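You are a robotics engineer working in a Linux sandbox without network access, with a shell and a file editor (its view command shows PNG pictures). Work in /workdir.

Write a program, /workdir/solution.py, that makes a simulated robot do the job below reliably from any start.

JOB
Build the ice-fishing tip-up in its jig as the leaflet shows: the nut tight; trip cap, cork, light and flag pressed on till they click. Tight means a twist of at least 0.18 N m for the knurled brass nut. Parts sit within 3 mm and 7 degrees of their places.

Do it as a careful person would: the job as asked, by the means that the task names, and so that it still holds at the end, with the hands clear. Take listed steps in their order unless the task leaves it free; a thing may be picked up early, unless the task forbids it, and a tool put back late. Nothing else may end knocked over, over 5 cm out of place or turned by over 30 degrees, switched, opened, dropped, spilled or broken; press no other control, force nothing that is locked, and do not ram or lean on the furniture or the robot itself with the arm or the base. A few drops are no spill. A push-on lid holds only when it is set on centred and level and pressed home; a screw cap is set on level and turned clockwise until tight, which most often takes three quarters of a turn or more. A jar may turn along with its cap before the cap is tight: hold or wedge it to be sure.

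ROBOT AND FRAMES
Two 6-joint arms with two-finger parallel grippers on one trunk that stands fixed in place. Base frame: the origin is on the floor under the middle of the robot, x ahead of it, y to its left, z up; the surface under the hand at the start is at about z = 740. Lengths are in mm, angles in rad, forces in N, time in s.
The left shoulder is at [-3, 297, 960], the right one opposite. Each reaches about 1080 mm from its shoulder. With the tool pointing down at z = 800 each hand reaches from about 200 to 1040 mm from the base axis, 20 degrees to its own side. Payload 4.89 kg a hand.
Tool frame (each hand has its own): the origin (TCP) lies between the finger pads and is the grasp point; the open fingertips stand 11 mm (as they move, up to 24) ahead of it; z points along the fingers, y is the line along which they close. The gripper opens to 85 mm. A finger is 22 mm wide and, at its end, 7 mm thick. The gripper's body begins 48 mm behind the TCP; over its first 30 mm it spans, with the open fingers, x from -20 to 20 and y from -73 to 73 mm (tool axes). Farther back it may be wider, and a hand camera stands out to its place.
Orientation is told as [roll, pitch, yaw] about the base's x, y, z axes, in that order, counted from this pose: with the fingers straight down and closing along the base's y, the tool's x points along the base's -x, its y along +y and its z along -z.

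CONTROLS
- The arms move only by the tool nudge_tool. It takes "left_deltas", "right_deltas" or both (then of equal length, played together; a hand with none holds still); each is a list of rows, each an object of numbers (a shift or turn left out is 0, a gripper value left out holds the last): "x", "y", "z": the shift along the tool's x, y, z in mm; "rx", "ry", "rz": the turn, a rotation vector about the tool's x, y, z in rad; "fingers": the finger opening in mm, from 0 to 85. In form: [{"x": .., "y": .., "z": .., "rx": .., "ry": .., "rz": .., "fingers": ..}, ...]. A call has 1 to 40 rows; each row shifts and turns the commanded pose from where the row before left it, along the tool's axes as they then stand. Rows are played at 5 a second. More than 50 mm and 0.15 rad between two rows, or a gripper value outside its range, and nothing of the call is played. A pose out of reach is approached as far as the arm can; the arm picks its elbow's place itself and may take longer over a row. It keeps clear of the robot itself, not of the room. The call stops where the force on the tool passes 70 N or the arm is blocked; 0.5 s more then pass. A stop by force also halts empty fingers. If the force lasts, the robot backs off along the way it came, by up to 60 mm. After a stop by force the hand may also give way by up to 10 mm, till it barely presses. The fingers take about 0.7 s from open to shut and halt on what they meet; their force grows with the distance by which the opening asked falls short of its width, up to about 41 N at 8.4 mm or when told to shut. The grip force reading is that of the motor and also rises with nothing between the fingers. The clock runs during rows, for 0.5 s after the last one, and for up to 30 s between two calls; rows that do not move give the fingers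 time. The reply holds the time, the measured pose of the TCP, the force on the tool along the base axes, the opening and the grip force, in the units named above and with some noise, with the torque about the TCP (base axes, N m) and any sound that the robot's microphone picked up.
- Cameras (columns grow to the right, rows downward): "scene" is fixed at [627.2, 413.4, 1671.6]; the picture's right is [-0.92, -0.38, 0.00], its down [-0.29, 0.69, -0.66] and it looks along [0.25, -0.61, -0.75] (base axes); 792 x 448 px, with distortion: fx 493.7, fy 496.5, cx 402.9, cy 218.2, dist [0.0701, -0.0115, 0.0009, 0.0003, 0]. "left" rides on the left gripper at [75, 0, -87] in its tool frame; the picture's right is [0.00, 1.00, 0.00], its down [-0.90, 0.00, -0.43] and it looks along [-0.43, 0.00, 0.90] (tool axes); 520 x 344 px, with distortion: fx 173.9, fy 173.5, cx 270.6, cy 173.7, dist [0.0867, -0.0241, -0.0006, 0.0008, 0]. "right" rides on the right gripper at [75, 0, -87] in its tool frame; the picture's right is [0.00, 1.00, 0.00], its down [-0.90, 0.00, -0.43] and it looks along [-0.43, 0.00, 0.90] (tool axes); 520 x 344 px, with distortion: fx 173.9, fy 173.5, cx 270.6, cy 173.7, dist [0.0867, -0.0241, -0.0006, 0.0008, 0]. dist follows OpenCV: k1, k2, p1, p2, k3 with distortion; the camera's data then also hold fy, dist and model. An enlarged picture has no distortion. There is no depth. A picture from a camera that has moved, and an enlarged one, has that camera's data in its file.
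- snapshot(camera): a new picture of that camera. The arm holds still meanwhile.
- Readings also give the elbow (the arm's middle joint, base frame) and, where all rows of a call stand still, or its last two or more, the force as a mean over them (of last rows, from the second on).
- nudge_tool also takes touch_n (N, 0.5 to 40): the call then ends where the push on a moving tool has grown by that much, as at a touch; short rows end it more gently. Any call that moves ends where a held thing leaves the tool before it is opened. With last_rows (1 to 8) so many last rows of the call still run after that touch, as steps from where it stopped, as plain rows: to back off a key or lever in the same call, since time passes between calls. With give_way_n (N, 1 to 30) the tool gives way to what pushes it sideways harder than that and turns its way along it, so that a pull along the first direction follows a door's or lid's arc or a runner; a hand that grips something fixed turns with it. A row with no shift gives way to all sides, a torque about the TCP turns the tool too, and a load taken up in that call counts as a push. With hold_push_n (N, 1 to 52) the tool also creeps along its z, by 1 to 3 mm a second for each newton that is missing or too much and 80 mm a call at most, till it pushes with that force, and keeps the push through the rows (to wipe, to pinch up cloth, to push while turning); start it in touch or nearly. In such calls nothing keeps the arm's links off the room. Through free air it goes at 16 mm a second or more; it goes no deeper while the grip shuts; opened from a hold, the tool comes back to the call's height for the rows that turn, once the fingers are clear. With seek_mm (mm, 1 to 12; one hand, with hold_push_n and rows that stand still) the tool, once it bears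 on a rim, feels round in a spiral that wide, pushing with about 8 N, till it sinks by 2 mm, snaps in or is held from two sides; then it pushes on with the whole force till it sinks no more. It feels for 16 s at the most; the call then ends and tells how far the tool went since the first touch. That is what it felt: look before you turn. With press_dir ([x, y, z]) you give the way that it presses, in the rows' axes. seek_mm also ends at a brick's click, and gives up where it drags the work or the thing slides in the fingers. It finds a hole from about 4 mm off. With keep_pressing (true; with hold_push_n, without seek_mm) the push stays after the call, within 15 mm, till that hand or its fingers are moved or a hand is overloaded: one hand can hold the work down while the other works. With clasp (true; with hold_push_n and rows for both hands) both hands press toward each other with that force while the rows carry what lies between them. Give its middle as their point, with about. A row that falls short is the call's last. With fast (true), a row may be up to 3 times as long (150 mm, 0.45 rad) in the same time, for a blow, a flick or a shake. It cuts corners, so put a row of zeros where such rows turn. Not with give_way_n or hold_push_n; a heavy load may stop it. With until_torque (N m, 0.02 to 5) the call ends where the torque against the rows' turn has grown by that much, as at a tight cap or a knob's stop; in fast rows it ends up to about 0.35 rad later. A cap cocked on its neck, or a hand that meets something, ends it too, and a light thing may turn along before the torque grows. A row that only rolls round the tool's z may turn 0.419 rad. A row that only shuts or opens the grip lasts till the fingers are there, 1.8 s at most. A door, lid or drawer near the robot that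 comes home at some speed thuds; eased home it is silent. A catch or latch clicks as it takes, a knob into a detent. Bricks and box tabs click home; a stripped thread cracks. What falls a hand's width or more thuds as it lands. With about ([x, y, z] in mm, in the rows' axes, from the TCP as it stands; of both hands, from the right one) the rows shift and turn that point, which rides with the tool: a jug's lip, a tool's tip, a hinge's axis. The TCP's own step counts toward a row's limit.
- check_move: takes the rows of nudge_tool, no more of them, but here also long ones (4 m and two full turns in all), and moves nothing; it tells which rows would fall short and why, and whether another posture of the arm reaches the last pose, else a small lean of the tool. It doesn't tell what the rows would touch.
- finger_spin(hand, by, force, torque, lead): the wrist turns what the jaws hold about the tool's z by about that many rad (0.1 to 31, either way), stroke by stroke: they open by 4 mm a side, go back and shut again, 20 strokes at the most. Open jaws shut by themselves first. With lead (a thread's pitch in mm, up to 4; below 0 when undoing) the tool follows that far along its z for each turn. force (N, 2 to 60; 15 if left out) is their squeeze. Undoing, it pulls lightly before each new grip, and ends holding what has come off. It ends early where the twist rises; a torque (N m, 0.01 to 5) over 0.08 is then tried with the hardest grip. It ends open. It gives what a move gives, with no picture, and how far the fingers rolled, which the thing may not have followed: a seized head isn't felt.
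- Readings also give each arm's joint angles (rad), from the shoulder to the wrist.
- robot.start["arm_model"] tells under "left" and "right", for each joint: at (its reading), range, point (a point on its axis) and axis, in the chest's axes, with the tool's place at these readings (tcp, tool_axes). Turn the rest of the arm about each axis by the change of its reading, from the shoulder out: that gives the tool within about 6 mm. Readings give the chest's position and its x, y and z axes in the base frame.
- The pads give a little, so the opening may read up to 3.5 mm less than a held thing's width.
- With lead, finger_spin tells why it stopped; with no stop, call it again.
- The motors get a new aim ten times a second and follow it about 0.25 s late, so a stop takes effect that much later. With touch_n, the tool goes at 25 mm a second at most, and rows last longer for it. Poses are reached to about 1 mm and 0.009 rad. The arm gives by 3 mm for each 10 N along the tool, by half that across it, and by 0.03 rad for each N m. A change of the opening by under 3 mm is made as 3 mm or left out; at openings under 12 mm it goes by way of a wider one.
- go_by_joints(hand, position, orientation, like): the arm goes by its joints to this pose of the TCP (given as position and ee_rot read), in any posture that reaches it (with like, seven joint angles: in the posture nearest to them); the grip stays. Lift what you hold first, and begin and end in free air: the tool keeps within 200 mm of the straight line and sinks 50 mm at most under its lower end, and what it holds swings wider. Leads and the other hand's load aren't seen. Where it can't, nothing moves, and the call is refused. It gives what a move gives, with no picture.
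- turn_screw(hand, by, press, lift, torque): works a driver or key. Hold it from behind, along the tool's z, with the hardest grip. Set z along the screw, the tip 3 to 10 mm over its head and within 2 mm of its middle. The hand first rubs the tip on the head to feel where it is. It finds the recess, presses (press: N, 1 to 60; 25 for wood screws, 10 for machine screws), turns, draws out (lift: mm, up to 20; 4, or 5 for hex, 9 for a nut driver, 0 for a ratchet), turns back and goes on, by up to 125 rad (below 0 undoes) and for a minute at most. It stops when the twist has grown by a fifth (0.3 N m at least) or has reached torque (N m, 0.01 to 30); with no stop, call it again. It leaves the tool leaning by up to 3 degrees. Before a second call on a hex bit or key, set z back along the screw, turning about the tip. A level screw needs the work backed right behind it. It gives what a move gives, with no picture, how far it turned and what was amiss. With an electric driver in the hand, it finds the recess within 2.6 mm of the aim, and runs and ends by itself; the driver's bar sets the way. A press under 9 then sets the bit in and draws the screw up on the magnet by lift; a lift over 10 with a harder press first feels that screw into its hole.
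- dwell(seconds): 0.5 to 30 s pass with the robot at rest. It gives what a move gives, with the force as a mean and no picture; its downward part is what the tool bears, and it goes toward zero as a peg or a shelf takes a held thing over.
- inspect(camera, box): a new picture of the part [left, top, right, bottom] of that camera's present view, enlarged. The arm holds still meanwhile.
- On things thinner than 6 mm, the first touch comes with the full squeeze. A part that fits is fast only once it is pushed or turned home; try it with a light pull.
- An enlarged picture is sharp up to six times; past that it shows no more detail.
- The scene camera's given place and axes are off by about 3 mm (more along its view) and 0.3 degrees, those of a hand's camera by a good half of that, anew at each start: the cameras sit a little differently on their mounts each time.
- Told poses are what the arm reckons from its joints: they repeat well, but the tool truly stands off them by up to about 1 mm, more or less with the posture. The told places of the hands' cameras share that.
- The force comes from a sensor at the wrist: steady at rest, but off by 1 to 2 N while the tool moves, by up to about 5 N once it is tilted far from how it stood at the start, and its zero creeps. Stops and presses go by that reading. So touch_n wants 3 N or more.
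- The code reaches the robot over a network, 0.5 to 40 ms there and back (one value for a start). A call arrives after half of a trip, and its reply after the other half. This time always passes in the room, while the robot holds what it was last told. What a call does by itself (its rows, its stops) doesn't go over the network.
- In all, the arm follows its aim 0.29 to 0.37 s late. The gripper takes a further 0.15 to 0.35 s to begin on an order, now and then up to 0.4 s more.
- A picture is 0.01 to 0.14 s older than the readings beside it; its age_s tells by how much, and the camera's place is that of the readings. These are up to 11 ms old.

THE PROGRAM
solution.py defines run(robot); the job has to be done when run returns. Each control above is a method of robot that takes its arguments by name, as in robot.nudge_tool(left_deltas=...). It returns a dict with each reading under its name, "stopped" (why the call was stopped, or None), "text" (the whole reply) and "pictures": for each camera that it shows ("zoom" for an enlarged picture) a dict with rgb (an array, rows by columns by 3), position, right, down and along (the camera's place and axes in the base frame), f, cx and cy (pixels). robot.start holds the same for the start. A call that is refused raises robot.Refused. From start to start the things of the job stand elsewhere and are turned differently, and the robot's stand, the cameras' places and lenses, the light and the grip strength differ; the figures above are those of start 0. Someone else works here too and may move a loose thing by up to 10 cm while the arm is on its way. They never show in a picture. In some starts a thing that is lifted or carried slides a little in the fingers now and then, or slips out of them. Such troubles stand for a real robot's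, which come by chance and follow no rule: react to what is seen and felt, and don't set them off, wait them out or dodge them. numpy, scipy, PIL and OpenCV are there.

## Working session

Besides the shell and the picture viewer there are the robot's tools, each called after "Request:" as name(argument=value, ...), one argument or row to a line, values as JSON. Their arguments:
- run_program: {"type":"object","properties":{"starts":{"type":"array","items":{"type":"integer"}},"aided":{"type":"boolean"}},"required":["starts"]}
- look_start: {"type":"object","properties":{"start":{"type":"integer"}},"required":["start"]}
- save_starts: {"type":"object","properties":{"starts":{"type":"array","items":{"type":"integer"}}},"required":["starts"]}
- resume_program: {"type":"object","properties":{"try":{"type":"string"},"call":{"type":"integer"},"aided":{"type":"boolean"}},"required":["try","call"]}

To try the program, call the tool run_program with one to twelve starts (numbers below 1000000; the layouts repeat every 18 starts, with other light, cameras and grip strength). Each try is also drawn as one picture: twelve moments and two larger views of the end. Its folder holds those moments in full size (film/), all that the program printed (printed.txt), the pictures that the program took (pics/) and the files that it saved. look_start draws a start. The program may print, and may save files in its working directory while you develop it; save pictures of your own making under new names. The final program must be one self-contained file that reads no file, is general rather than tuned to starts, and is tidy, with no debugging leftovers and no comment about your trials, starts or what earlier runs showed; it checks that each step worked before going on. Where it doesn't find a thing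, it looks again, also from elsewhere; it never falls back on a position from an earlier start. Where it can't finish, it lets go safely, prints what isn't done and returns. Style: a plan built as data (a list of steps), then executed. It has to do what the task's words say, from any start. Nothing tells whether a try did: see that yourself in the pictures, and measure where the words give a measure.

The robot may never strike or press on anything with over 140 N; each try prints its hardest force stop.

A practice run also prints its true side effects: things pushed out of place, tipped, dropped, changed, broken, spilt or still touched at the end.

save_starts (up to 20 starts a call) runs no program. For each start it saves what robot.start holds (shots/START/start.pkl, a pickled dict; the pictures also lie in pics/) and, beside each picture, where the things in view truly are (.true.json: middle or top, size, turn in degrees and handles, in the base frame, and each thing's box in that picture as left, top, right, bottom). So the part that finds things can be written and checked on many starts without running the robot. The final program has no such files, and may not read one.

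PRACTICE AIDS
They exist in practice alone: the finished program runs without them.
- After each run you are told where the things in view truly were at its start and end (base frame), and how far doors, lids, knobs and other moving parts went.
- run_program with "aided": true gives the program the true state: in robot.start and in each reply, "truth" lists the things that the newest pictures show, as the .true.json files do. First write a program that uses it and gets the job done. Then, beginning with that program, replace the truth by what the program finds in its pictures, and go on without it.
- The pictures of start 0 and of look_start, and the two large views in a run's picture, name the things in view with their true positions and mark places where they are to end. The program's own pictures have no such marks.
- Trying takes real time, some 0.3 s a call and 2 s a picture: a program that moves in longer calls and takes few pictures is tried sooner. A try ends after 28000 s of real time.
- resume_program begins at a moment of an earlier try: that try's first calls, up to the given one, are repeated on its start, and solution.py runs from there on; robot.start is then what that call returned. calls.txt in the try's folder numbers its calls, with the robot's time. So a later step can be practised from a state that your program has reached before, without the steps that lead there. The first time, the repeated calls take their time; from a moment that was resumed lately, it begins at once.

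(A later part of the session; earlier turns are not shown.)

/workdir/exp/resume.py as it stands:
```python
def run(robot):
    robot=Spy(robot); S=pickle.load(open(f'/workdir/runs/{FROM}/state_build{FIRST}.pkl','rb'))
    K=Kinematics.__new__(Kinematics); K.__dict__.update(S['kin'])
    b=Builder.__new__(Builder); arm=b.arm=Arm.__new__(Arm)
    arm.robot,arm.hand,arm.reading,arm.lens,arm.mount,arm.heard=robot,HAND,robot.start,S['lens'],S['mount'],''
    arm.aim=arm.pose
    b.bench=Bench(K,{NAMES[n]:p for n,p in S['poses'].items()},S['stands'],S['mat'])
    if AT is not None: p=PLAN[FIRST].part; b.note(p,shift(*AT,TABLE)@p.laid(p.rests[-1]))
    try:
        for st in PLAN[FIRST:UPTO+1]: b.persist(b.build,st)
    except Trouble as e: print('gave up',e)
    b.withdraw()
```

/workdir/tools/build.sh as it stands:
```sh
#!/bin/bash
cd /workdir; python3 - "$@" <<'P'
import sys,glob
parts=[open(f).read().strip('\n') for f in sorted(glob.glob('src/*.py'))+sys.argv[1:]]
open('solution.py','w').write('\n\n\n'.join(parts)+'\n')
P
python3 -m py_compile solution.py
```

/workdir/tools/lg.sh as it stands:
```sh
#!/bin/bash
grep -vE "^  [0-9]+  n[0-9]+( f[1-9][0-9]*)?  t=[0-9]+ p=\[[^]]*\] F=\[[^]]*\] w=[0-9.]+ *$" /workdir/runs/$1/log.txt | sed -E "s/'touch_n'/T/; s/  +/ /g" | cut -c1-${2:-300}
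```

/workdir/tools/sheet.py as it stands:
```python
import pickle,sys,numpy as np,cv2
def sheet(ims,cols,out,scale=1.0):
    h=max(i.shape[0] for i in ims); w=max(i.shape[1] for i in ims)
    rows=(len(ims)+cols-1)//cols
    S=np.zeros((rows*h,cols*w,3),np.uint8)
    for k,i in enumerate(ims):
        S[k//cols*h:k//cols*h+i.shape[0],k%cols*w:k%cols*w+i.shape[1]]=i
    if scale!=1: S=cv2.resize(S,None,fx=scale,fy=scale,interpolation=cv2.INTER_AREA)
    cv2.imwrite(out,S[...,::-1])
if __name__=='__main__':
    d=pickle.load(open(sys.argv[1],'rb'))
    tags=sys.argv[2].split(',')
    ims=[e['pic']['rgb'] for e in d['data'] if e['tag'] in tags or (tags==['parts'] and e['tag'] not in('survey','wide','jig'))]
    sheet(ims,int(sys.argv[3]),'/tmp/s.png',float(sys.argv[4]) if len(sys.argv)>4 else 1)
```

```bash
cd /workdir; cat src/70_scout.py src/40_arm.py
```

```text
# ---------------------------------------------------------------------------
# Scouting: move the camera about and keep the bench up to date.
# ---------------------------------------------------------------------------

OPEN = 85.0
CLEAR_BOX, WIDE_BOX = (130, 0, 410, 185), (90, 0, 450, 215)
SURVEY = [(a, 650, 1080, 0) for a in (-20, 3, 26, 49)] + [(a, 830, 1080, 8) for a in (48, 34, 20, 6, -8, -22)]
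SURVEY_AFAR = [(a, 780, 1200, 38) for a in (-8, 18, 44)]
SURVEY_AGAIN = [(a, 790, 1050, 25) for a in (-26, -13, 0, 13, 27, 41, 55)] + [(a, 700, 1060, -8) for a in (56, 38, 15, -8, -30)]
SEARCH_ORDER = (HOLDER, ORANGE_STICK, PALE_STICK, SPOOL, FLAG, SHAFT, LIGHT, RED_WASHER, STEEL_WASHER, RACK, CAP, TUBE, NUT, CORK)
FARTHEST = 1090.0
CERTAIN, SURE, LIKELY = 1.02, 0.8, 0.62
BORNE_OUT, SEEN = 0.5, 0.35
PARTS = [step.part for step in PLAN]


def quality(views, shape, pose):
    return 0.6 * colour_support(views, shape, pose) + edge_support(views, shape, pose)


def grounded(views, thing, pose, floor=TABLE - 0.5):
    """The pose lifted out of the table, unless the pictures show a long part to hang over its edge."""
    sunk = max(0, floor - underside(thing, pose))
    lifted = shift(z=sunk) @ pose
    may_hang = sunk > 2 and thing.grips and thing.shape.radius > 50
    return pose if may_hang and edge_support(views, thing.shape, pose) > edge_support(views, thing.shape, lifted) + 0.2 else lifted


def settled(views, thing, pose, within):
    """The pose of a thing that lies about, fitted to the pictures."""
    loose = (2.5, 0.5, 0.5) if thing.grips else (0.3, 0.1, 0.1)
    fitted = fit_edges(views, thing.shape, pose, np.array([within, within, *loose, 5]), within)
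    return grounded(views, thing, fitted, min(TABLE - 0.5, underside(thing, pose)))


def in_sight(views, shape, pose):
    """The largest share of a shape's edges that nothing hides in one of the views."""
    return max([view.sees(carry(pose, shape.edges(carry(inverse(pose), view.eye))[0])).mean() for view in views], default=0)


def borne_out(views, thing, pose):
    """Edge support overall, and the least across any of the thing's level axes; less for a thing that is mostly hidden."""
    shape, level = thing.shape, [axis for axis in pose[:3, :3].T if abs(axis[2]) < 0.8]
    supports = np.array([edge_support(views, shape, pose), edge_support(views, shape, pose, level)])
    return min(1, in_sight(views, shape, pose) / 0.4) * supports


def roamed(views, thing, pose):
    """The best of many free fits round a pose, for a thing that may lean on something."""
    shape, random = thing.shape, np.random.default_rng(0)
    best, degrees = (0, pose), min(30, math.degrees(16 / shape.radius))
    for spread in (1, 0.7, 0.5):
        for start in [best[1]] * 12:
            pivot = carry(start, 0.7 * random.choice(shape.hull) + 0.3 * shape.middle)
            tipped = about(pivot, turn(random.normal(0, degrees * spread, 3) * (1, 1, 0.5)))
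            pose = fit_edges(views, shape, shift(*random.normal(0, 3 * spread, 3)) @ tipped @ start, np.full(6, 12.0), 9)
            pose = grounded(views, thing, pose)
            best = max(best, (borne_out(views, thing, pose).sum(), pose), key=lambda fit: fit[0])
    return best[1]


def best_match(views, thing, rests, area, count=4):
    """Quality and pose of the best match in an area."""
    matches = [(0.0, None)]
    for rest in rests:
        for pose in colour_matches(views, thing, rest, area, count):
            for guess in [pose] + [pose @ turn(Z, 180)] * (thing is STAND):
                fitted = settled(views, thing, guess, 1.2 * thing.shape.step)
                matches.append((quality(views, thing.shape, fitted), fitted))
    return max(matches, key=lambda match: match[0])


class Scout:
    load = None

    def __init__(self, robot):
        self.arm = Arm(robot, HAND)
        kinematics = Kinematics(robot.start["arm_model"][HAND], np.array(robot.start["chest position"]))
        self.bench = Bench(kinematics, floor=TABLE + 280)

    def note(self, thing, pose):
        self.bench = self.bench.but({thing: pose})

    def go(self, goal):
        """Travel to a pose, if there is a way; if stopped, go back the same way."""
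        arm, start = self.arm, self.arm.aim
        poses = self.bench.route(start, arm.read("joint angles")[JOINTS], goal, arm.opening, self.load)
        if poses and (stopped := arm.play(poses)):
            if "left the tool" in stopped:
                raise Trouble("the part has slipped out on the way")
            passed = [start] + poses[:np.argmin([np.linalg.norm((pose - arm.pose)[:3] * (99, 99, 99, 1)) for pose in poses])]
            arm.play(straight(arm.aim, passed[-1], 20) + passed[-2::-1])
            self.bench = replace(self.bench, failures=self.bench.failures + (goal,))
            raise Bump("the arm was stopped on its way")
        return bool(poses)

    def travel(self, goal):
        if not self.go(goal):
            raise Trouble("there is no free way for the arm")

    def retreats(self):
        return [self.bench.station(azimuth, 550, 1120) for azimuth in (0, 25, -25)]

    def set_fingers(self, opening):
        """Change the opening, after backing away to where there is room for that."""
        arm = self.arm
        if abs(arm.opening - opening) < 3:
            return
        inward = unit((self.bench.kinematics.base - arm.aim[:3, 3]) * (1, 1, 0))
        ways = itertools.product((30, 60, 100, 150), (Z, -arm.aim[:3, 2], unit(Z + inward)))
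        for pose in [arm.aim] + [shift(*way * distance) @ arm.aim for distance, way in ways] + self.retreats():
            if all(self.bench.room(pose, width, 6) >= 6 for width in np.linspace(arm.opening, opening, 4)):
                if pose is arm.aim or self.go(pose):
                    return arm.fingers(opening)
        raise Trouble("there is no room to move the fingers")

    def without(self, views, thing):
        """The views, with all other things marked as covers."""
        for view in views:
            view.covers = self.bench.but({thing: None}).covers
        return views

    def sweep(self, stations, box=CLEAR_BOX):
        return [self.arm.zoom(box) for station in stations if self.go(self.bench.station(*station))]

    def survey(self):
        """Find the furniture, tune the camera's mount on the jig, and find the parts."""
        views, afar = self.sweep(SURVEY), self.sweep(SURVEY_AFAR, WIDE_BOX)
        mat = mat_outline(views + afar, self.bench.kinematics.base, 1300)
        if mat is None:
            raise Trouble("the work mat isn't found")
        self.bench = replace(self.bench, mat=mat)
        for enough in (LIKELY, LIKELY, CERTAIN):
            score, pose = best_match(self.without(views + afar, None), STAND, STAND.rests, self.bench.area(250, 1400), 8)
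            if score < enough:
                break
            self.bench = replace(self.bench, stands=self.bench.stands + (pose,))
        if not self.spot(JIG, views) and not self.spot(JIG, views + self.sweep(SURVEY_AGAIN), LIKELY):
            raise Trouble("the jig isn't found")
        self.bench = replace(self.bench, floor=TABLE + 170)
        views += self.calibrate()
        for view in views + afar:
            view.camera = view.tool @ self.arm.mount
        self.bench = replace(self.bench, stands=tuple(settled(self.without(views + afar, None), STAND, pose, 6)
                                                      for pose in self.bench.stands))
        missing = [thing for thing in SEARCH_ORDER if not self.spot(thing, views)]
        if missing:
            views += self.sweep(SURVEY_AGAIN)
            for thing in missing:
                self.spot(thing, views, LIKELY)
        self.bench = replace(self.bench, floor=TABLE)

    def spot(self, thing, views, enough=SURE):
        """Search the pictures for a thing; the likelier rests are tried first."""
        area = self.bench.area(5, FARTHEST)
        best = 0.0, None
        for rests in (thing.rests[:2 if thing is FLAG else 1], thing.rests[1:]):
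            if best[0] < SURE + 0.1:
                best = max(best, best_match(self.without(views, thing), thing, rests, area), key=lambda match: match[0])
        if best[0] >= enough:
            self.note(thing, best[1])
        return best[0] >= enough

    def calibrate(self):
        """Look at the jig with the wrist turned several ways, and fit both the jig and the mount."""
        jig, views = self.bench.poses[JIG], []
        outward = jig[:3, 3] - self.bench.kinematics.base
        if jig[:3, 0] @ outward < 0:
            jig = jig @ turn(Z, 180)
        for roll, tilt, distance in ((0, 25, 230), (100, 8, 200), (0, 0, 135), (-100, 8, 200), (-150, 8, 240)):
            if self.go(facing(carry(jig, Z * 60), heading(outward), tilt, roll, distance)):
                views += [self.arm.look(carry(jig, JIG.shape.hull), 10), self.arm.look(carry(jig, [Z * 20]), 40)]
        if len(views) < 6:
            raise Trouble("the jig is out of reach")
        jig, self.arm.mount = fit_mount(self.without(views, JIG), JIG.shape, jig, self.arm.mount)
        self.note(JIG, jig)
        return views[::2]

    def viewpoints(self, thing, points):
        """Tool poses from which some points are well seen, each from another side than those before."""
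        bench, middle = self.bench, (points.min(axis=0) + points.max(axis=0)) / 2
        covers = [(shape, inverse(pose)) for shape, pose in bench.but({thing: None}).covers]
        azimuth, near = heading(middle - bench.kinematics.base), 80 + 0.5 * np.linalg.norm(points - middle, axis=1).max()
        points, options = points[::1 + len(points) // 40], []
        for (side, tilt), roll, more in itertools.product(
                [(0, 0), (0, 20), (0, 42), (-65, 30), (65, 30), (-35, 45), (35, 45), (180, 20)], (0, -80, 80, 155), (0, 70, 150)):
            tool = facing(middle, azimuth + side, tilt, roll - side, near + more, 25)
            if (cost := strain(bench.kinematics, tool)) < math.inf:
                eye = carry(tool, self.arm.mount[:3, 3])
                hidden = np.logical_or.reduce([shape.hides(carry(back, points), carry(back, eye)) for shape, back in covers])
                options.append([0.6 * cost + more / 70 + 6 * hidden.mean(), unit(eye - middle), tool])
        while options:
            here = self.arm.aim
            options.sort(key=lambda option: -option[0] - 0.15 * np.linalg.norm(turn_of(inverse(here) @ option[2])))
            _, direction, tool = options.pop()
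            if not bench.failed_at(tool) and all(bench.room(tool, opening, 15) >= 15 for opening in (OPEN, 30)):
                yield tool
                for option in options:
                    option[0] += 0.12 * max(0, 35 - angle_between(direction, option[1]))

    def looks(self, thing, points, border=14.0):
        """Close pictures of some points of a thing, from ever other sides."""
        self.set_fingers(OPEN)
        for tool in itertools.islice(self.viewpoints(thing, points), 10):
            if self.go(tool):
                yield from self.without([self.arm.look(points, border)], thing)

    def close_looks(self, thing, points, count=2, border=14.0):
        return list(itertools.islice(self.looks(thing, points, border), count))

    def refined(self, views, thing, pose, within):
        """A loose thing's fitted pose, not sunk into what it lies on.

        In a socket the shaft's foot is hidden, but stands square with it and on its bottom.
        """
        others = self.bench.but({thing: None})
        if thing is SHAFT and pose[2, 2] > 0.98 and others.room_for(thing.shape, pose, 1) < -2.5:
            holder = self.bench.poses.get(HOLDER, self.bench.poses[JIG])
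            pose = shift(z=TABLE + thing.rests[0].lift - pose[2, 3]) @ pose
            pose = pose @ turn(Z, (heading(holder[:3, 0]) - heading(pose[:3, 0]) + 45) % 90 - 45)
            return fit_edges(views, thing.shape, pose, np.array([within, within, 0.05, 0.5, 0.5, 0.1]), within)
        pose = settled(views, thing, pose, within)
        lifted = (shift(z=lift) @ pose for lift in np.arange(0, 2.5, 0.3))
        return next((higher for higher in lifted if others.room_for(thing.shape, higher, 1) >= 0), pose)

    def examine(self, thing, guesses):
        """Look closely at some poses at one place; gives how well the best is borne out, its fit and the pictures.

        A thing that fits them only in part is fitted freely, and then looked at from more sides.
        """
        self.note(thing, guesses[0])
        looks, views = self.looks(thing, carry(guesses[0], thing.shape.cloud)), []
        others, single = self.bench.but({thing: None}), len(guesses) == 1

        def rated(pose, trust=1.0, least_colour=-0.7):
            possible = colour_support(views, thing.shape, pose) > least_colour and others.sunk_share(thing.shape, pose) < 0.35
            return possible * trust * borne_out(views, thing, pose), pose

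        def best(fits):
            return max(fits, key=lambda fit: fit[0].sum())

        for _ in range(2):
            views += itertools.islice(looks, 2)
            support, pose = best(rated(self.refined(views, thing, guess, 5)) for guess in guesses)
            if 0.4 * single <= support.sum() < 1.3 and len(views) > 1:
                free = roamed(views, thing, pose)
                level = self.refined(views, thing, shift(*carry(free - pose, thing.shape.middle)[:2]) @ pose, 3)
                support, pose = best([(support, pose), rated(level), rated(free, 0.86, -0.5)])
            if not 0.6 < support.sum() < 1.1:
                break
        return min(support[0], support[1] + (0.05 if single else 0.2)), pose, views

    def levels(self, thing):
        """Where a thing may lie: outlines and heights of the table and of the flat tops on it."""
        levels = [(self.bench.area(5, FARTHEST), 0.0)]
        for shelf in (JIG, HOLDER, PALE_STICK, ORANGE_STICK):
            if (pose := self.bench.poses.get(shelf)) is not None and thing.shape.radius < 45:
                deck = shelf.shape.solids[0]
                top = carry(pose @ deck.pose, deck.hull())[:, 2].max()
                levels.append((outline_of(carry(pose, shelf.shape.hull)), top - TABLE))
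        return levels

    def search(self, thing, views, levels):
        """Search the pictures for a thing in any rest; gives the likely poses, place by place."""
        matches = [best_match(self.without(views, thing), thing, [replace(rest, lift=rest.lift + height)], area)
                   for area, height in levels for rest in thing.rests if not (height and rest.lift)]
        poses = [pose for score, pose in sorted(matches, key=lambda match: -match[0]) if score > 0.4]
        while poses:
            middle = carry(poses[0], thing.shape.middle)
            near = [np.linalg.norm(carry(pose, thing.shape.middle) - middle) < 30 for pose in poses]
            guesses = list(itertools.compress(poses, near))
            yield guesses + [about(middle, turn(Z, 180)) @ pose for pose in guesses]
            poses = [pose for pose, is_near in zip(poses, near) if not is_near]

    def candidates(self, thing):
        """Guesses at a loose thing's pose: where it was, then round there, then anywhere."""
        views, levels = [], self.levels(thing)
        if (last := self.bench.poses.get(thing)) is not None:
            yield [last]
            around = carry(last, thing.shape.middle) * (1, 1, 0) + Round.circle(130 + thing.shape.radius / 2, TABLE, 40)[0]
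            views = self.close_looks(thing, around, 3, 0)
            yield from self.search(thing, views, levels[:1])
            yield from self.search(thing, views, levels[1:])
        for stations in (SURVEY, SURVEY_AGAIN):
            views += self.sweep(stations)
            yield from self.search(thing, views, levels)

    def locate(self, thing):
        """Note where a loose thing is, and give close pictures of it. A weak match counts only if there is no better."""
        best = SEEN + 0.03, None, None
        for guesses in self.candidates(thing):
            best = max(best, self.examine(thing, guesses), key=lambda sighting: sighting[0])
            self.note(thing, best[1])
            if best[0] >= BORNE_OUT:
                break
        if best[1] is None:
            raise Trouble(f"the {thing.name} isn't found")
        return best[2]

    def look_again(self, things):
        """Search the bench for those of the things that no longer lie where they did."""
        views = self.sweep(SURVEY)
        for thing in things:
            pose = self.bench.poses.get(thing)
            if pose is None or quality(self.without(views, thing), thing.shape, pose) < LIKELY:
                self.spot(thing, views)
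# ---------------------------------------------------------------------------
# The working arm: its shape, its kinematics and its moves.
# ---------------------------------------------------------------------------

HAND, OTHER_HAND = "right", "left"
JOINTS = [0, 1, 3, 4, 5, 6]
PAD_WIDTH = 22.0
ARM_RADIUS, WRIST_RADIUS = 61.0, 44.0
CAMERA_MOUNT = shift(75, 0, -87) @ turn(Y, -25.5) @ turn(Z, 90)


class Trouble(Exception):
    """Something that keeps a step from being done."""


def fingertip(opening):
    """How far the fingertips stand ahead of the TCP."""
    return float(np.interp(opening, (0, 20, 28, 40, 60, 72, 85), (23.8, 23.7, 23.3, 22.0, 18.6, 15.3, 11.0)))


def link(start, end, width, thickness):
    """A bar between two points."""
    start, end = np.array(start, float), np.array(end, float)
    ends = (-thickness / 2, np.linalg.norm(end - start) + thickness / 2)
    return Block(width, thickness, ends, pose=shift(*start) @ swing(Z, end - start))


@lru_cache(maxsize=None)
def fingers_shape(opening):
    half, tip = opening / 2, fingertip(opening)
    solids = [Block(36, 52, (-70, -48)), Block(40, 86, (-106, -66))]
    for side in (-1, 1):
        knuckle = (0, side * (58 + opening / 16), -70 - opening / 4)
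        solids += [Block(PAD_WIDTH, (side * half, side * (half + 7.5)), (tip - 38, tip)),
                   Block(20, (side * (half + 7), side * (half + 13.5)), (tip - 50, tip - 7)),
                   link((0, side * 13, -82), (0, side * (half + 8), tip - 47), 36, 13),
                   link(knuckle, (0, side * (half + 25), tip - 51), 28, 14)]
    return Shape(solids, 8)


GRIPPER_BODY = Shape([
    Round((-300, -104), 78), Block((-56, -30), 34, (-126, -84)),
    Block(28, 30, 28, pose=shift(82, 0, -102) @ turn(Y, -25.5)), link((36, 0, -123), (72, 0, -106), 14, 14)], 10)


class Kinematics:
    """A six-joint arm with three parallel middle joints, elbow up."""

    def __init__(self, model, chest):
        points, axes = np.array(model["point"])[JOINTS] + chest, np.array(model["axis"])[JOINTS]
        flat = points - np.outer((points - points[0]) @ axes[1], axes[1])
        self.base, self.limits = points[0], np.array(model["range"])[JOINTS]
        self.upper, self.fore = (np.linalg.norm(flat[i + 1] - flat[i]) for i in (1, 2))
        self.aside = (points[4] - points[0]) @ axes[1]
        self.wrist = abs((points[5] - points[4]) @ axes[4])
        self.tool = abs((np.array(model["tcp"]) + chest - points[4]) @ axes[5])
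        self.reach = self.upper + self.fore + math.hypot(self.wrist, self.tool)

    def frames(self, q):
        """Elbow, the wrist's three corners and the tool's pose."""
        out = np.array([math.cos(q[0]), math.sin(q[0]), 0])
        side = cross(Z, out)
        upper, fore, axis = (math.sin(a) * out + math.cos(a) * Z
                             for a in (q[1], q[1] + q[2], q[1] + q[2] - q[3] + math.pi / 2))
        elbow = self.base + self.upper * upper
        first = elbow + self.fore * fore
        second = first + self.aside * side
        third = second + self.wrist * axis
        z = math.sin(q[4]) * cross(side, axis) + math.cos(q[4]) * side
        x = -math.cos(q[5]) * axis - math.sin(q[5]) * cross(z, axis)
        pose = np.eye(4)
        pose[:3] = np.column_stack([x, cross(z, x), z, third + self.tool * z])
        return elbow, first, second, third, pose

    def pose(self, q):
        return self.frames(q)[-1]

    def joints(self, pose, spare=0.0):
        """Joint angles for a pose, or None unless it is reached with some mm to spare."""
        x, z = pose[:3, 0], pose[:3, 2]
        centre = pose[:3, 3] - self.tool * z - self.base
        radius = math.hypot(*centre[:2])
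        if radius < 2 * self.aside:
            return None
        pan = math.atan2(centre[1], centre[0]) - math.asin(self.aside / radius)
        out, side = np.array([math.cos(pan), math.sin(pan), 0]), np.array([-math.sin(pan), math.cos(pan), 0])
        if abs(z @ side) > 0.94:
            return None
        axis = unit(cross(z, side))
        first = centre - self.wrist * axis
        far, high = first @ out, first[2]
        span = math.hypot(far, high)
        if not 200 < span < self.upper + self.fore - 4 - spare:
            return None
        elbow = math.acos((span ** 2 - self.upper ** 2 - self.fore ** 2) / (2 * self.upper * self.fore))
        shoulder = math.atan2(far, high) - math.asin(self.fore * math.sin(elbow) / span)
        pitch = shoulder + elbow + math.pi / 2 - math.atan2(axis @ out, axis[2])
        q = np.array([pan, shoulder, elbow, pitch, math.acos(z @ side), math.atan2(axis @ pose[:3, 1], -axis @ x)])
        margin = 0.03 + spare * 0.01
        return q if ((q > self.limits[:, 0] + margin) & (q < self.limits[:, 1] - margin)).all() else None

    def links(self, q):
        """Points along the middle of the arm's long links, and of the wrist housings."""
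        elbow, first, second, third, _ = self.frames(q)
        side, axis = unit(second - first), unit(third - second)
        arm = [np.linspace((self.base + elbow) / 2, elbow, 8) + 138 * side, np.linspace(elbow, elbow + 138 * side, 5),
               np.linspace(elbow, first + 8 * unit(first - elbow), 20) + 7 * side]
        wrist = [np.linspace(first - 28 * side, second, 8), np.linspace(second - 28 * axis, third, 6)]
        return np.vstack(arm), np.vstack(wrist)


def straight(start, end, step=40.0, turn_step=0.13):
    """Poses along the straight way to end, without start."""
    twist = turn_of(inverse(start) @ end)
    way = end[:3, 3] - start[:3, 3]
    n = max(1, math.ceil(max(np.linalg.norm(way) / step, np.linalg.norm(twist) / turn_step)))
    return [shift(*(way * k / n)) @ start @ turn(np.degrees(twist) * k / n) for k in range(1, n + 1)]


class Arm:
    """Sends poses to a hand as rows, and keeps its latest readings."""

    def __init__(self, robot, hand):
        self.robot, self.hand = robot, hand
        self.reading = robot.start
        self.aim = self.pose
        self.lens = robot.start["pictures"][hand]
        self.mount = CAMERA_MOUNT
        self.heard = ""

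    def read(self, name):
        return np.array(self.reading[f"{self.hand}_{name}"], float)

    @property
    def pose(self):
        pose = shift(*self.read("position"))
        pose[:3, :3] = Rotation.from_euler("xyz", self.read("ee_rot")).as_matrix()
        return pose @ FINGERS_DOWN

    @property
    def opening(self):
        return float(self.read("width"))

    def call(self, control, **arguments):
        """Run a control and tell why it was stopped; afterwards the commanded pose is taken to lie near the measured one."""
        try:
            self.reading = getattr(self.robot, control)(**arguments)
        except self.robot.Refused as refusal:
            self.aim = self.pose
            raise Trouble(f"a call was refused ({refusal})") from refusal
        self.heard += self.reading["text"]
        pose = self.pose
        lead = np.clip(self.aim[:3, 3] - pose[:3, 3], -0.6, 0.6)
        lean = np.clip(turn_of(self.aim @ inverse(pose)), -0.0045, 0.0045)
        self.aim = shift(*lead) @ about(pose[:3, 3], turn(np.degrees(lean))) @ pose
        return self.reading["stopped"] or ("a link touches something" if "leant on" in self.reading["text"] else None)

    def play(self, poses, fingers=None, **options):
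        """Go through the poses; tells why the motion was stopped, or None."""
        for first in range(0, len(poses), 40):
            rows = []
            for pose in poses[first:first + 40]:
                delta = inverse(self.aim) @ pose
                rows.append(dict(zip(("x", "y", "z", "rx", "ry", "rz"), map(float, [*delta[:3, 3], *turn_of(delta)]))))
                self.aim = pose
            if fingers is not None:
                rows[0]["fingers"] = float(fingers)
            if stopped := self.call("nudge_tool", **{f"{self.hand}_deltas": rows}, **options):
                return stopped
        return None

    def line(self, goal, step=40.0, **options):
        return self.play(straight(self.aim, goal, step), **options)

    def settle(self, goal, point=np.zeros(3)):
        """Go to a pose in free air, and work off what a point of the tool's frame is still off by."""
        for attempt in range(4):
            error = carry(goal, point) - carry(self.pose, point)
            if np.linalg.norm(turn_of(goal @ inverse(self.pose))) > 0.009 or np.linalg.norm(error) > 3:
                aim = goal
            elif np.linalg.norm(error * (1, 1, 0.6)) > 0.45 + 0.1 * attempt:
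                aim = shift(*0.7 * error) @ self.aim
            else:
                return
            if self.line(aim):
                return

    def fingers(self, opening):
        self.play([self.aim], fingers=opening)

    def zoom(self, box):
        """A picture of a part of the camera's frame, as a view that remembers the tool's pose."""
        picture = self.robot.inspect(camera=self.hand, box=[int(round(v)) for v in box])["pictures"]["zoom"]
        tool = shift(*self.read("position"))
        axes = Rotation.from_matrix(np.column_stack([picture[k] for k in ("right", "down", "along")])).as_matrix()
        tool[:3, :3] = axes @ CAMERA_MOUNT[:3, :3].T
        return View(picture, tool, self.mount, fingers_shape(round(self.opening)))

    def look(self, points, border=8.0):
        """The largest picture that holds the points with a border (mm) round them."""
        local = carry(inverse(self.pose @ self.mount), points)
        local = local[local[:, 2] > 20] if (local[:, 2] > 20).any() else np.array([Z * 100])
        flat = np.clip(local[:, :2] / local[:, 2:], -1.6, 1.6)
        square = np.minimum((flat ** 2).sum(axis=1, keepdims=True), 2.0)
        uv = flat * (1 + self.lens["dist"][0] * square + self.lens["dist"][1] * square ** 2) * self.lens["f"]
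        uv += self.lens["cx"], self.lens["cy"]
        size = np.array(self.lens["rgb"].shape[1::-1])
        margin = border * self.lens["f"] / np.median(local[:, 2])
        low, high = np.clip(uv.min(axis=0) - margin, 0, size), np.clip(uv.max(axis=0) + margin, 0, size)
        half = size / 2 * np.clip(((high - low) / size).max(), 1 / 5.5, 1)
        middle = np.clip((low + high) / 2, half, size - half)
        return self.zoom([*(middle - half), *(middle + half)])
```

```bash
cd /workdir; cat exp/drop.py; cat tools/res.sh; bash tools/lg.sh 033_start14 220 | grep -n "orange" | head -60
```

```text
import random as _random
_R={}
def _rng(b):
    if 'r' not in _R:
        _R['r']=r=_random.Random(int(abs(b.arm.robot.start['right_position'][0]*1000+b.arm.lens['f']*1000))+SALT)
        _R['todo']=set(r.sample(PARTS,NDROP))|set(ALWAYS); log('INJECT will drop',[p.name for p in _R['todo']])
    return _R['r']
_bring=Handler.bring
def bring(self,goal,height):
    r=_rng(self); p=self.hold.part; arm=self.arm
    if p in _R['todo']:
        _R['todo'].discard(p); u=r.choice([0,0,r.uniform(0.1,0.6),r.uniform(0.6,1)])
        poses=self.bench.route(arm.aim,arm.read("joint angles")[JOINTS],shift(z=height)@goal@inverse(self.hold.held),arm.opening,self.load) or []
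        arm.play(poses[:round(u*len(poses))])
        log('INJECT drop',p.name,'at share %.2f'%u,np.round(arm.pose[:3,3]))
        arm.fingers(arm.opening+8); arm.fingers(0); raise Trouble('injected drop')
    return _bring(self,goal,height)
Handler.bring=bring
SALT,NDROP,ALWAYS=1,4,[]
#!/bin/bash
# res.sh TRY FIRST LAST "x,y"|None : build a program that resumes from a saved state
cd /workdir; echo "FROM,FIRST,UPTO,AT='$1',$2,$3,($4)" > /tmp/res.py; bash tools/build.sh exp/debug.py exp/resume.py /tmp/res.py
3:spot orange flag stick True q 1.04 at [1031. -188. 741.] up [ 0. -0. 1.] [0.6 0.8 0.6] [147s]
24:INJECT will drop ['orange flag stick', 'steel top washer', 'red signal flag', 'hook cork']
122:STEP 5 orange flag stick call 230
123:> locate orange flag stick [811s]
125:> take orange flag stick cost 4.0 w22 skew tilt 21/15 slide 0.0 goal [ 758.1 -185.2 740. ] [831s]
129:PRINT Setback: the orange flag stick wasn't grasped.
130:> locate orange flag stick [845s]
134:> take orange flag stick cost 3.0 w22 skew tilt 15/8 slide 0.0 goal [ 758.1 -200.2 740. ] [884s]
139:INJECT drop orange flag stick at share 0.28 [ 925. -180. 960.]
144:> locate orange flag stick [906s]
148:> take orange flag stick cost 7.8 w22 tilt 8/54 slide 4.0 goal [763.7 -25. 760.4] [975s]
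158:> locate orange flag stick [1034s]
162:> take orange flag stick cost 7.7 w20 tilt 15/55 slide 4.0 goal [762.2 -23.5 746.5] [1076s]
172:> locate orange flag stick [1101s]
176:> take orange flag stick cost 8.8 w22 tilt 23/57 slide 4.0 goal [720.9 -66.7 760.4] [1128s]
181:PRINT Setback: the orange flag stick has slipped out.
184:> locate orange flag stick [1140s]
186:> take orange flag stick cost 9.0 w22 tilt 23/57 slide 4.0 goal [720.9 -66.7 760.4] [1149s]
196:> locate orange flag stick [1165s]
200:> take orange flag stick cost 8.8 w22 tilt 23/57 slide 4.0 goal [720.9 -66.7 760.4] [1189s]
210:> locate orange flag stick [1205s]
214:> take orange flag stick cost 9.0 w22 tilt 23/57 slide 4.0 goal [720.9 -66.7 760.4] [1252s]
224:> locate orange flag stick [1269s]
234:PRINT Setback: there is no way to take the orange flag stick.
236:> locate orange flag stick [1317s]
238:> take orange flag stick cost 8.9 w22 tilt 23/57 slide 4.0 goal [720.9 -51.6 760.4] [1328s]
248:> locate orange flag stick [1343s]
252:> take orange flag stick cost 8.9 w22 tilt 23/57 slide 4.0 goal [720.9 -66.7 760.4] [1395s]
262:> locate orange flag stick [1418s]
266:> take orange flag stick cost 8.9 w22 tilt 23/57 slide 4.0 goal [720.9 -66.7 760.4] [1463s]
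276:> locate orange flag stick [1482s]
286:PRINT Setback: there is no way to take the orange flag stick.
287:> locate orange flag stick [1524s]
291:> take orange flag stick cost 10.4 w22 tilt 23/57 slide 4.0 goal [720.9 -66.7 760.4] [1544s]
301:> locate orange flag stick [1562s]
305:> take orange flag stick cost 10.6 w22 tilt 23/57 slide 4.0 goal [720.9 -66.7 760.4] [1584s]
315:> locate orange flag stick [1601s]
319:> take orange flag stick cost 9.0 w22 tilt 23/57 slide 4.0 goal [720.9 -66.7 760.4] [1628s]
329:> locate orange flag stick [1655s]
339:PRINT Setback: there is no way to take the orange flag stick.
340:> locate orange flag stick [1689s]
342:> take orange flag stick cost 9.0 w22 tilt 23/57 slide 4.0 goal [720.9 -51.6 760.4] [1697s]
352:> locate orange flag stick [1718s]
356:> take orange flag stick cost 8.9 w22 tilt 23/57 slide 4.0 goal [720.9 -66.7 760.4] [1750s]
366:> locate orange flag stick [1771s]
370:> take orange flag stick cost 11.8 w22 tilt 23/57 slide 4.0 goal [720.9 -66.7 760.4] [1814s]
380:> locate orange flag stick [1833s]
390:PRINT Setback: there is no way to take the orange flag stick.
391:> locate orange flag stick [1862s]
393:> take orange flag stick cost 8.9 w22 tilt 23/57 slide 4.0 goal [720.9 -66.7 760.4] [1870s]
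403:> locate orange flag stick [1888s]
407:> take orange flag stick cost 10.4 w22 tilt 23/57 slide 4.0 goal [720.9 -66.7 760.4] [1908s]
417:> locate orange flag stick [1931s]
421:> take orange flag stick cost 11.8 w22 tilt 23/57 slide 4.0 goal [720.9 -66.7 760.4] [1964s]
431:> locate orange flag stick [1982s]
441:PRINT Setback: there is no way to take the orange flag stick.
442:> locate orange flag stick [2009s]
446:> take orange flag stick cost 10.5 w22 tilt 23/57 slide 4.0 goal [720.9 -66.7 760.4] [2034s]
456:> locate orange flag stick [2056s]
460:> take orange flag stick cost 12.0 w22 tilt 23/57 slide 4.0 goal [720.9 -66.7 760.4] [2076s]
```

```bash
cd /workdir; bash tools/lg.sh 033_start14 200 | sed -n 144,215p; cat exp/resume.py; cat tools/lib.py | head -60
```

```text
> locate orange flag stick [906s]
FIT 35 confirm stick moved [ 0.4 -0.8 -0.4] [ 0. -0. 1.] edge 0.13/0.10 at [ 930.2 -207.2 742.2] err [-16. 9.9 1.8] n1 score 0.13 up [ 0. -0.2 1. ]
> search [921s]
FIT 36 confirm stick moved [ 0.3 -0.1 -0.9] [-0.2 0.1 -0.2] edge 0.88/0.72 at [ 945.1 -216.8 760.3] err [1.2 0.2 0.4] n6 score 0.88 up [ 0. -0. -1.]
> take orange flag stick cost 7.8 w22 tilt 8/54 slide 4.0 goal [763.7 -25. 760.4] [975s]
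FIT 37 hover stick moved [-0.1 -0. 0.2] [0.2 0. 0.1] edge 0.88/0.62 at [ 945. -216.8 760.5] err [1.1 0.2 0.6] 
 293 n11 {T: 7.0} t=704 p=[926.0, -158.4, 778.5] F=[0.3, -0.9, 0.1] w=38.5 
 294 n1 f0 t=705 p=[926.0, -158.5, 778.5] F=[0.6, -0.7, 0.0] w=22.1 
> set_down [997s]
 300 n6 {T: 5.0} t=740 p=[730.8, -78.4, 781.1] F=[-0.6, 0.2, -1.1] w=22.1 
 lower [10] from [-0.2 0.9 32. ] lean [ 0.2 -0. 0.1] height 10.3
 301 n17 {T: 3.5} t=743 p=[731.1, -78.7, 771.9] F=[-1.0, 0.1, 0.2] w=22.1 stopped in row 12: TOUCH
 lower [-6. 3.5] from [ 0.1 0.4 10.3] lean [ 0.2 -0. 0.1] height 1.6
 303 n5 {T: 10.0} t=748 p=[758.9, -118.1, 807.0] F=[-0.8, -0.2, -0.6] w=32.5 
> locate orange flag stick [1034s]
FIT 38 confirm stick moved [ 0.8 -1.3 1.7] [-0.8 0.6 0.2] edge 0.15/0.14 at [764.6 -26.2 762.1] err [-4.1 4.3 5.3] n1 score 0.15 up [-0. -0.8 -0.6]
> search [1057s]
FIT 39 confirm stick moved [ 0.1 -0.3 -0.2] [-0.1 -0.1 -0. ] edge 0.75/0.64 at [756.7 -18.1 751.6] err [0.9 0.2 0.8] n8 score 0.75 up [-0. -1. 0.]
> take orange flag stick cost 7.7 w20 tilt 15/55 slide 4.0 goal [762.2 -23.5 746.5] [1076s]
FIT 40 hover stick moved [-0. -0. 0.] [-0.1 -0. -0. ] edge 0.81/0.60 at [756.7 -18.1 751.6] err [0.9 0.2 0.8] 
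 326 n11 {T: 7.0} t=801 p=[784.5, -2.1, 779.4] F=[0.4, -0.7, 0.3] w=36.4 
 327 n1 f0 t=802 p=[784.4, -2.1, 779.5] F=[0.7, -0.6, 0.2] w=20.0 
> set_down [1087s]
 330 n6 {T: 5.0} t=814 p=[752.7, -56.2, 781.8] F=[-0.6, -0.5, -0.8] w=20.0 
 lower [10] from [ 0.6 0.4 31.6] lean [ 0. 0.3 -0.1] height 10.9
 331 n17 {T: 3.5} t=816 p=[752.9, -56.7, 772.7] F=[-1.2, 0.5, 0.5] w=20.0 stopped in row 12: TOUCH
 lower [-6. 3.5] from [ 0.4 0.6 10.9] lean [ 0. 0.3 -0. ] height 2.1
 333 n5 {T: 10.0} t=821 p=[774.8, -100.9, 806.6] F=[-0.8, 0.2, -0.6] w=30.4 
> locate orange flag stick [1101s]
FIT 41 confirm stick moved [ 1.3 -0.6 1.4] [ 0. 0. -1.3] edge 0.18/0.17 at [763.4 -24.2 747.9] err [-4.6 5. 5.9] n1 score 0.18 up [-0. -0.6 0.8]
> search [1111s]
FIT 42 confirm stick moved [-0.5 -0.6 -0.4] [0.5 0.3 0. ] edge 0.89/0.84 at [763.6 -25.1 760.5] err [-0.3 -0.1 0.6] n8 score 0.79 up [ 0. 0. -1.]
> take orange flag stick cost 8.8 w22 tilt 23/57 slide 4.0 goal [720.9 -66.7 760.4] [1128s]
FIT 43 hover stick moved [ 0.1 0.1 -0. ] [ 0.2 0.2 -0. ] edge 0.75/0.15 at [763.7 -25. 760.4] err [-0.3 0. 0.6] 
 352 n11 {T: 7.0} t=858 p=[801.2, 14.7, 780.4] F=[0.0, -0.9, 0.8] w=37.7 
 353 n1 f0 t=859 p=[801.2, 14.8, 780.4] F=[0.4, -0.8, 0.2] w=22.1 
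 354 n7 t=860 p=[800.9, 14.8, 823.6] F=[0.4, -1.0, 0.4] w=0.0 stopped in row 6: the held thing left the tool; the commanded pose is now the measured one
PRINT Setback: the orange flag stick has slipped out.
 355 dwell n0 {'seconds': 1.5} t=863 p=[801.0, 14.8, 823.7] F=[0.0, -0.8, 0.7] w=0.0 
 357 n5 {T: 10.0} t=867 p=[800.7, 14.7, 883.1] F=[0.2, -0.8, 0.5] w=32.0 
> locate orange flag stick [1140s]
FIT 44 confirm stick moved [1. 1. 0.4] [-0.2 -0.2 -0. ] edge 0.89/0.81 at [764.6 -24. 760.5] err [ 0.6 -0. 0.6] n1 score 0.59 up [ 0. 0. -1.]
> take orange flag stick cost 9.0 w22 tilt 23/57 slide 4.0 goal [720.9 -66.7 760.4] [1149s]
FIT 45 hover stick moved [-0. 0.1 0.1] [-0.1 -0.2 0. ] edge 0.76/0.28 at [764.5 -23.9 760.5] err [0.6 0. 0.7] 
 366 n11 {T: 7.0} t=886 p=[802.2, 15.4, 779.8] F=[0.5, -1.2, 0.4] w=37.7 
 370 n1 f0 t=890 p=[802.0, 16.6, 780.1] F=[0.1, -1.4, 0.8] w=22.1 
> set_down [1157s]
 373 n6 {T: 5.0} t=898 p=[750.3, -17.7, 781.3] F=[-1.0, -0.6, -0.9] w=22.1 
 lower [10] from [-0.1 -0.7 32.1] lean [ 0.1 -0.1 -0. ] height 9.3
 374 n16 {T: 3.5} t=901 p=[750.8, -17.5, 772.8] F=[-0.4, -0.3, 0.0] w=22.1 stopped in row 13: TOUCH
 lower [-6. 3.5] from [-0.2 -0.3 9.3] lean [ 0.1 -0.1 -0.1] height 0.8
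 376 n5 {T: 10.0} t=906 p=[751.0, -17.6, 832.9] F=[-0.7, -0.1, -1.0] w=32.0 
> locate orange flag stick [1165s]
FIT 46 confirm stick moved [-0.1 0.6 -0.3] [-0.1 -0. 0.5] edge 0.22/0.17 at [720.9 -66. 760.1] err [10.2 -2. 4.3] n1 score 0.22 up [-0. -0.8 -0.6]
> search [1174s]
FIT 47 confirm stick moved [-0.4 0.3 -0.1] [-0.1 -0.3 0.1] edge 0.81/0.57 at [703.1 -62.5 761.3] err [ 0.1 -0.5 1.4] n6 score 0.76 up [ 0. 0. -1.]
> take orange flag stick cost 8.8 w22 tilt 23/57 slide 4.0 goal [720.9 -66.7 760.4] [1189s]
FIT 48 hover stick moved [ 0.1 0.1 -0.1] [-0.1 -0. -0. ] edge 0.85/0.53 at [703.2 -62.4 761.2] err [ 0.2 -0.4 1.4] 
 395 n11 {T: 7.0} t=945 p=[717.1, -10.0, 781.5] F=[0.1, -0.6, 0.5] w=38.0 
 397 n1 f0 t=947 p=[717.0, -9.9, 780.5] F=[0.3, -0.7, 0.8] w=22.1 
> set_down [1197s]
 400 n6 {T: 5.0} t=954 p=[750.8, -18.3, 781.3] F=[-1.5, -0.4, -1.2] w=22.1 
 lower [10] from [ 0.9 -0.3 32.3] lean [0. 0.1 0.1] height 9.6
 401 n16 {T: 3.5} t=957 p=[751.2, -18.1, 773.2] F=[-1.1, 0.0, 0.1] w=22.1 stopped in row 12: TOUCH
 lower [-6. 3.5] from [ 0.9 -0.1 9.6] lean [-0.1 -0. 0.1] height 1.5
 403 n5 {T: 10.0} t=962 p=[751.2, -18.3, 833.2] F=[-1.3, -0.2, -1.5] w=32.0 
> locate orange flag stick [1205s]
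FIT 49 confirm stick moved [ 0.2 2.5 -7. ] [0.3 0.5 0. ] edge 0.39/0.31 at [721.1 -64.2 753.3] err [10.4 -1.1 -2.4] n1 score 0.37 up [ 0. -0.8 -0.6]
> search [1239s]
FIT 50 confirm stick moved [ 0.5 0.4 -1. ] [-0.1 0.1 -0. ] edge 0.89/0.67 at [703.7 -60.5 760.2] err [0.8 0.5 0.3] n8 score 0.87 up [ 0. 0. -1.]
> take orange flag stick cost 9.0 w22 tilt 23/57 slide 4.0 goal [720.9 -66.7 760.4] [1252s]
FIT 51 hover stick moved [-0. 0.1 0.1] [0. 0. 0.] edge 0.85/0.50 at [703.7 -60.4 760.2] err [0.7 0.6 0.4] 
def run(robot):
    robot=Spy(robot); S=pickle.load(open(f'/workdir/runs/{FROM}/state_build{FIRST}.pkl','rb'))
    K=Kinematics.__new__(Kinematics); K.__dict__.update(S['kin'])
    b=Builder.__new__(Builder); arm=b.arm=Arm.__new__(Arm)
    arm.robot,arm.hand,arm.reading,arm.lens,arm.mount,arm.heard=robot,HAND,robot.start,S['lens'],S['mount'],''
    arm.aim=arm.pose
    b.bench=Bench(K,{NAMES[n]:p for n,p in S['poses'].items()},S['stands'],S['mat'])
    if AT is not None: p=PLAN[FIRST].part; b.note(p,shift(*AT,TABLE)@p.laid(p.rests[-1]))
    try:
        for st in PLAN[FIRST:UPTO+1]: b.persist(b.build,st)
    except Trouble as e: print('gave up',e)
    b.withdraw()
import sys,pickle,glob,time,os
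os.chdir('/workdir'); sys.path.insert(0,'tools')
for _f in sorted(glob.glob('src/*.py')): exec(compile(open(_f).read(),_f,'exec'))
np.set_printoptions(precision=2,suppress=True,linewidth=160)
from sheet import sheet
def load(k):
    return pickle.load(open(glob.glob(f'runs/00[89]_start{36+k}/data.pkl')[0],'rb'))
def mkview(e,mount=None): return View(e['pic'],e['tool'],CAMERA_MOUNT if mount is None else mount,fingers_shape(round(e['w'])))
def draw(v,S,P,im=None,col=(255,255,0),r=3):
    im=v.rgb.copy() if im is None else im
    p,_=S.edges(carry(inverse(P),v.eye)); p=carry(P,p); p=p[v.local(p)[:,2]>10]
    for u in v.project(p):
        if v.inside(u): cv2.circle(im,tuple(int(round(a*4)) for a in u),r,col,-1,cv2.LINE_AA,2)
    return im
ALL={t.name:t for t in [JIG,HOLDER,RACK,SHAFT,SPOOL,RED_WASHER,TUBE,PALE_STICK,ORANGE_STICK,STEEL_WASHER,NUT,CAP,CORK,LIGHT,FLAG]}
ALL['tip-up leaflet']=ALL['carburetor leaflet']=STAND
REF=pickle.load(open('exp/ref.pkl','rb'))
def loadfit(run,n):
    F=pickle.load(open(f'runs/{run}/fit{n:03d}.pkl','rb')); vs=[]
    for e in F['views']:
        v=View(dict(rgb=cv2.imdecode(e['jpg'],1),f=e['f'],cx=e['c'][0]+.5,cy=e['c'][1]+.5),e['tool'],inverse(e['tool'])@e['camera'],fingers_shape(e['w']))
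        v.covers=[((STAND if n=='stand' else ALL[n]).shape,p) for n,p in e['covers']]; vs.append(v)
    F['views']=vs; F['thing']=ALL[F['name']]; return F
def state(run,tag):
    S=pickle.load(open(f'runs/{run}/state_{tag}.pkl','rb')); K=Kinematics.__new__(Kinematics); K.__dict__.update(S['kin'])
    return Bench(K,{ALL[n]:p for n,p in S['poses'].items()},S['stands'],S['mat'])
COL=dict(black=(0,0,0),brass=(200,160,0),green=(0,220,0),orange=(255,120,30),pale=(230,210,150),paper=(235,235,235),red=(230,0,0),steel=(150,160,180),umber=(90,60,30),white=(255,255,255),wood=(160,80,30))
def topmap(B,sc=.62,title=''):
    im=np.full((int(1150*sc),int(900*sc),3),90,np.uint8)
    px=lambda p:np.int32(np.column_stack([(p[:,0]-380)*sc,(330-p[:,1])*sc]))
    cv2.fillConvexPoly(im,px(B.mat),(110,150,125))
    for S,P in sorted(B.covers,key=lambda c:-c[0].radius):
        for s in S.solids:
            o=px(outline_of(carry(P@s.pose,s.hull()))); cv2.fillConvexPoly(im,o,COL.get(s.colour,(60,100,60))); cv2.polylines(im,[o],True,(60,60,60))
    for r in (800,920,1000): cv2.circle(im,tuple(px(B.kinematics.base[None])[0].tolist()),int(r*sc),(0,0,255))
    cv2.putText(im,title,(8,30),0,1,(255,255,0),2); return im
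```

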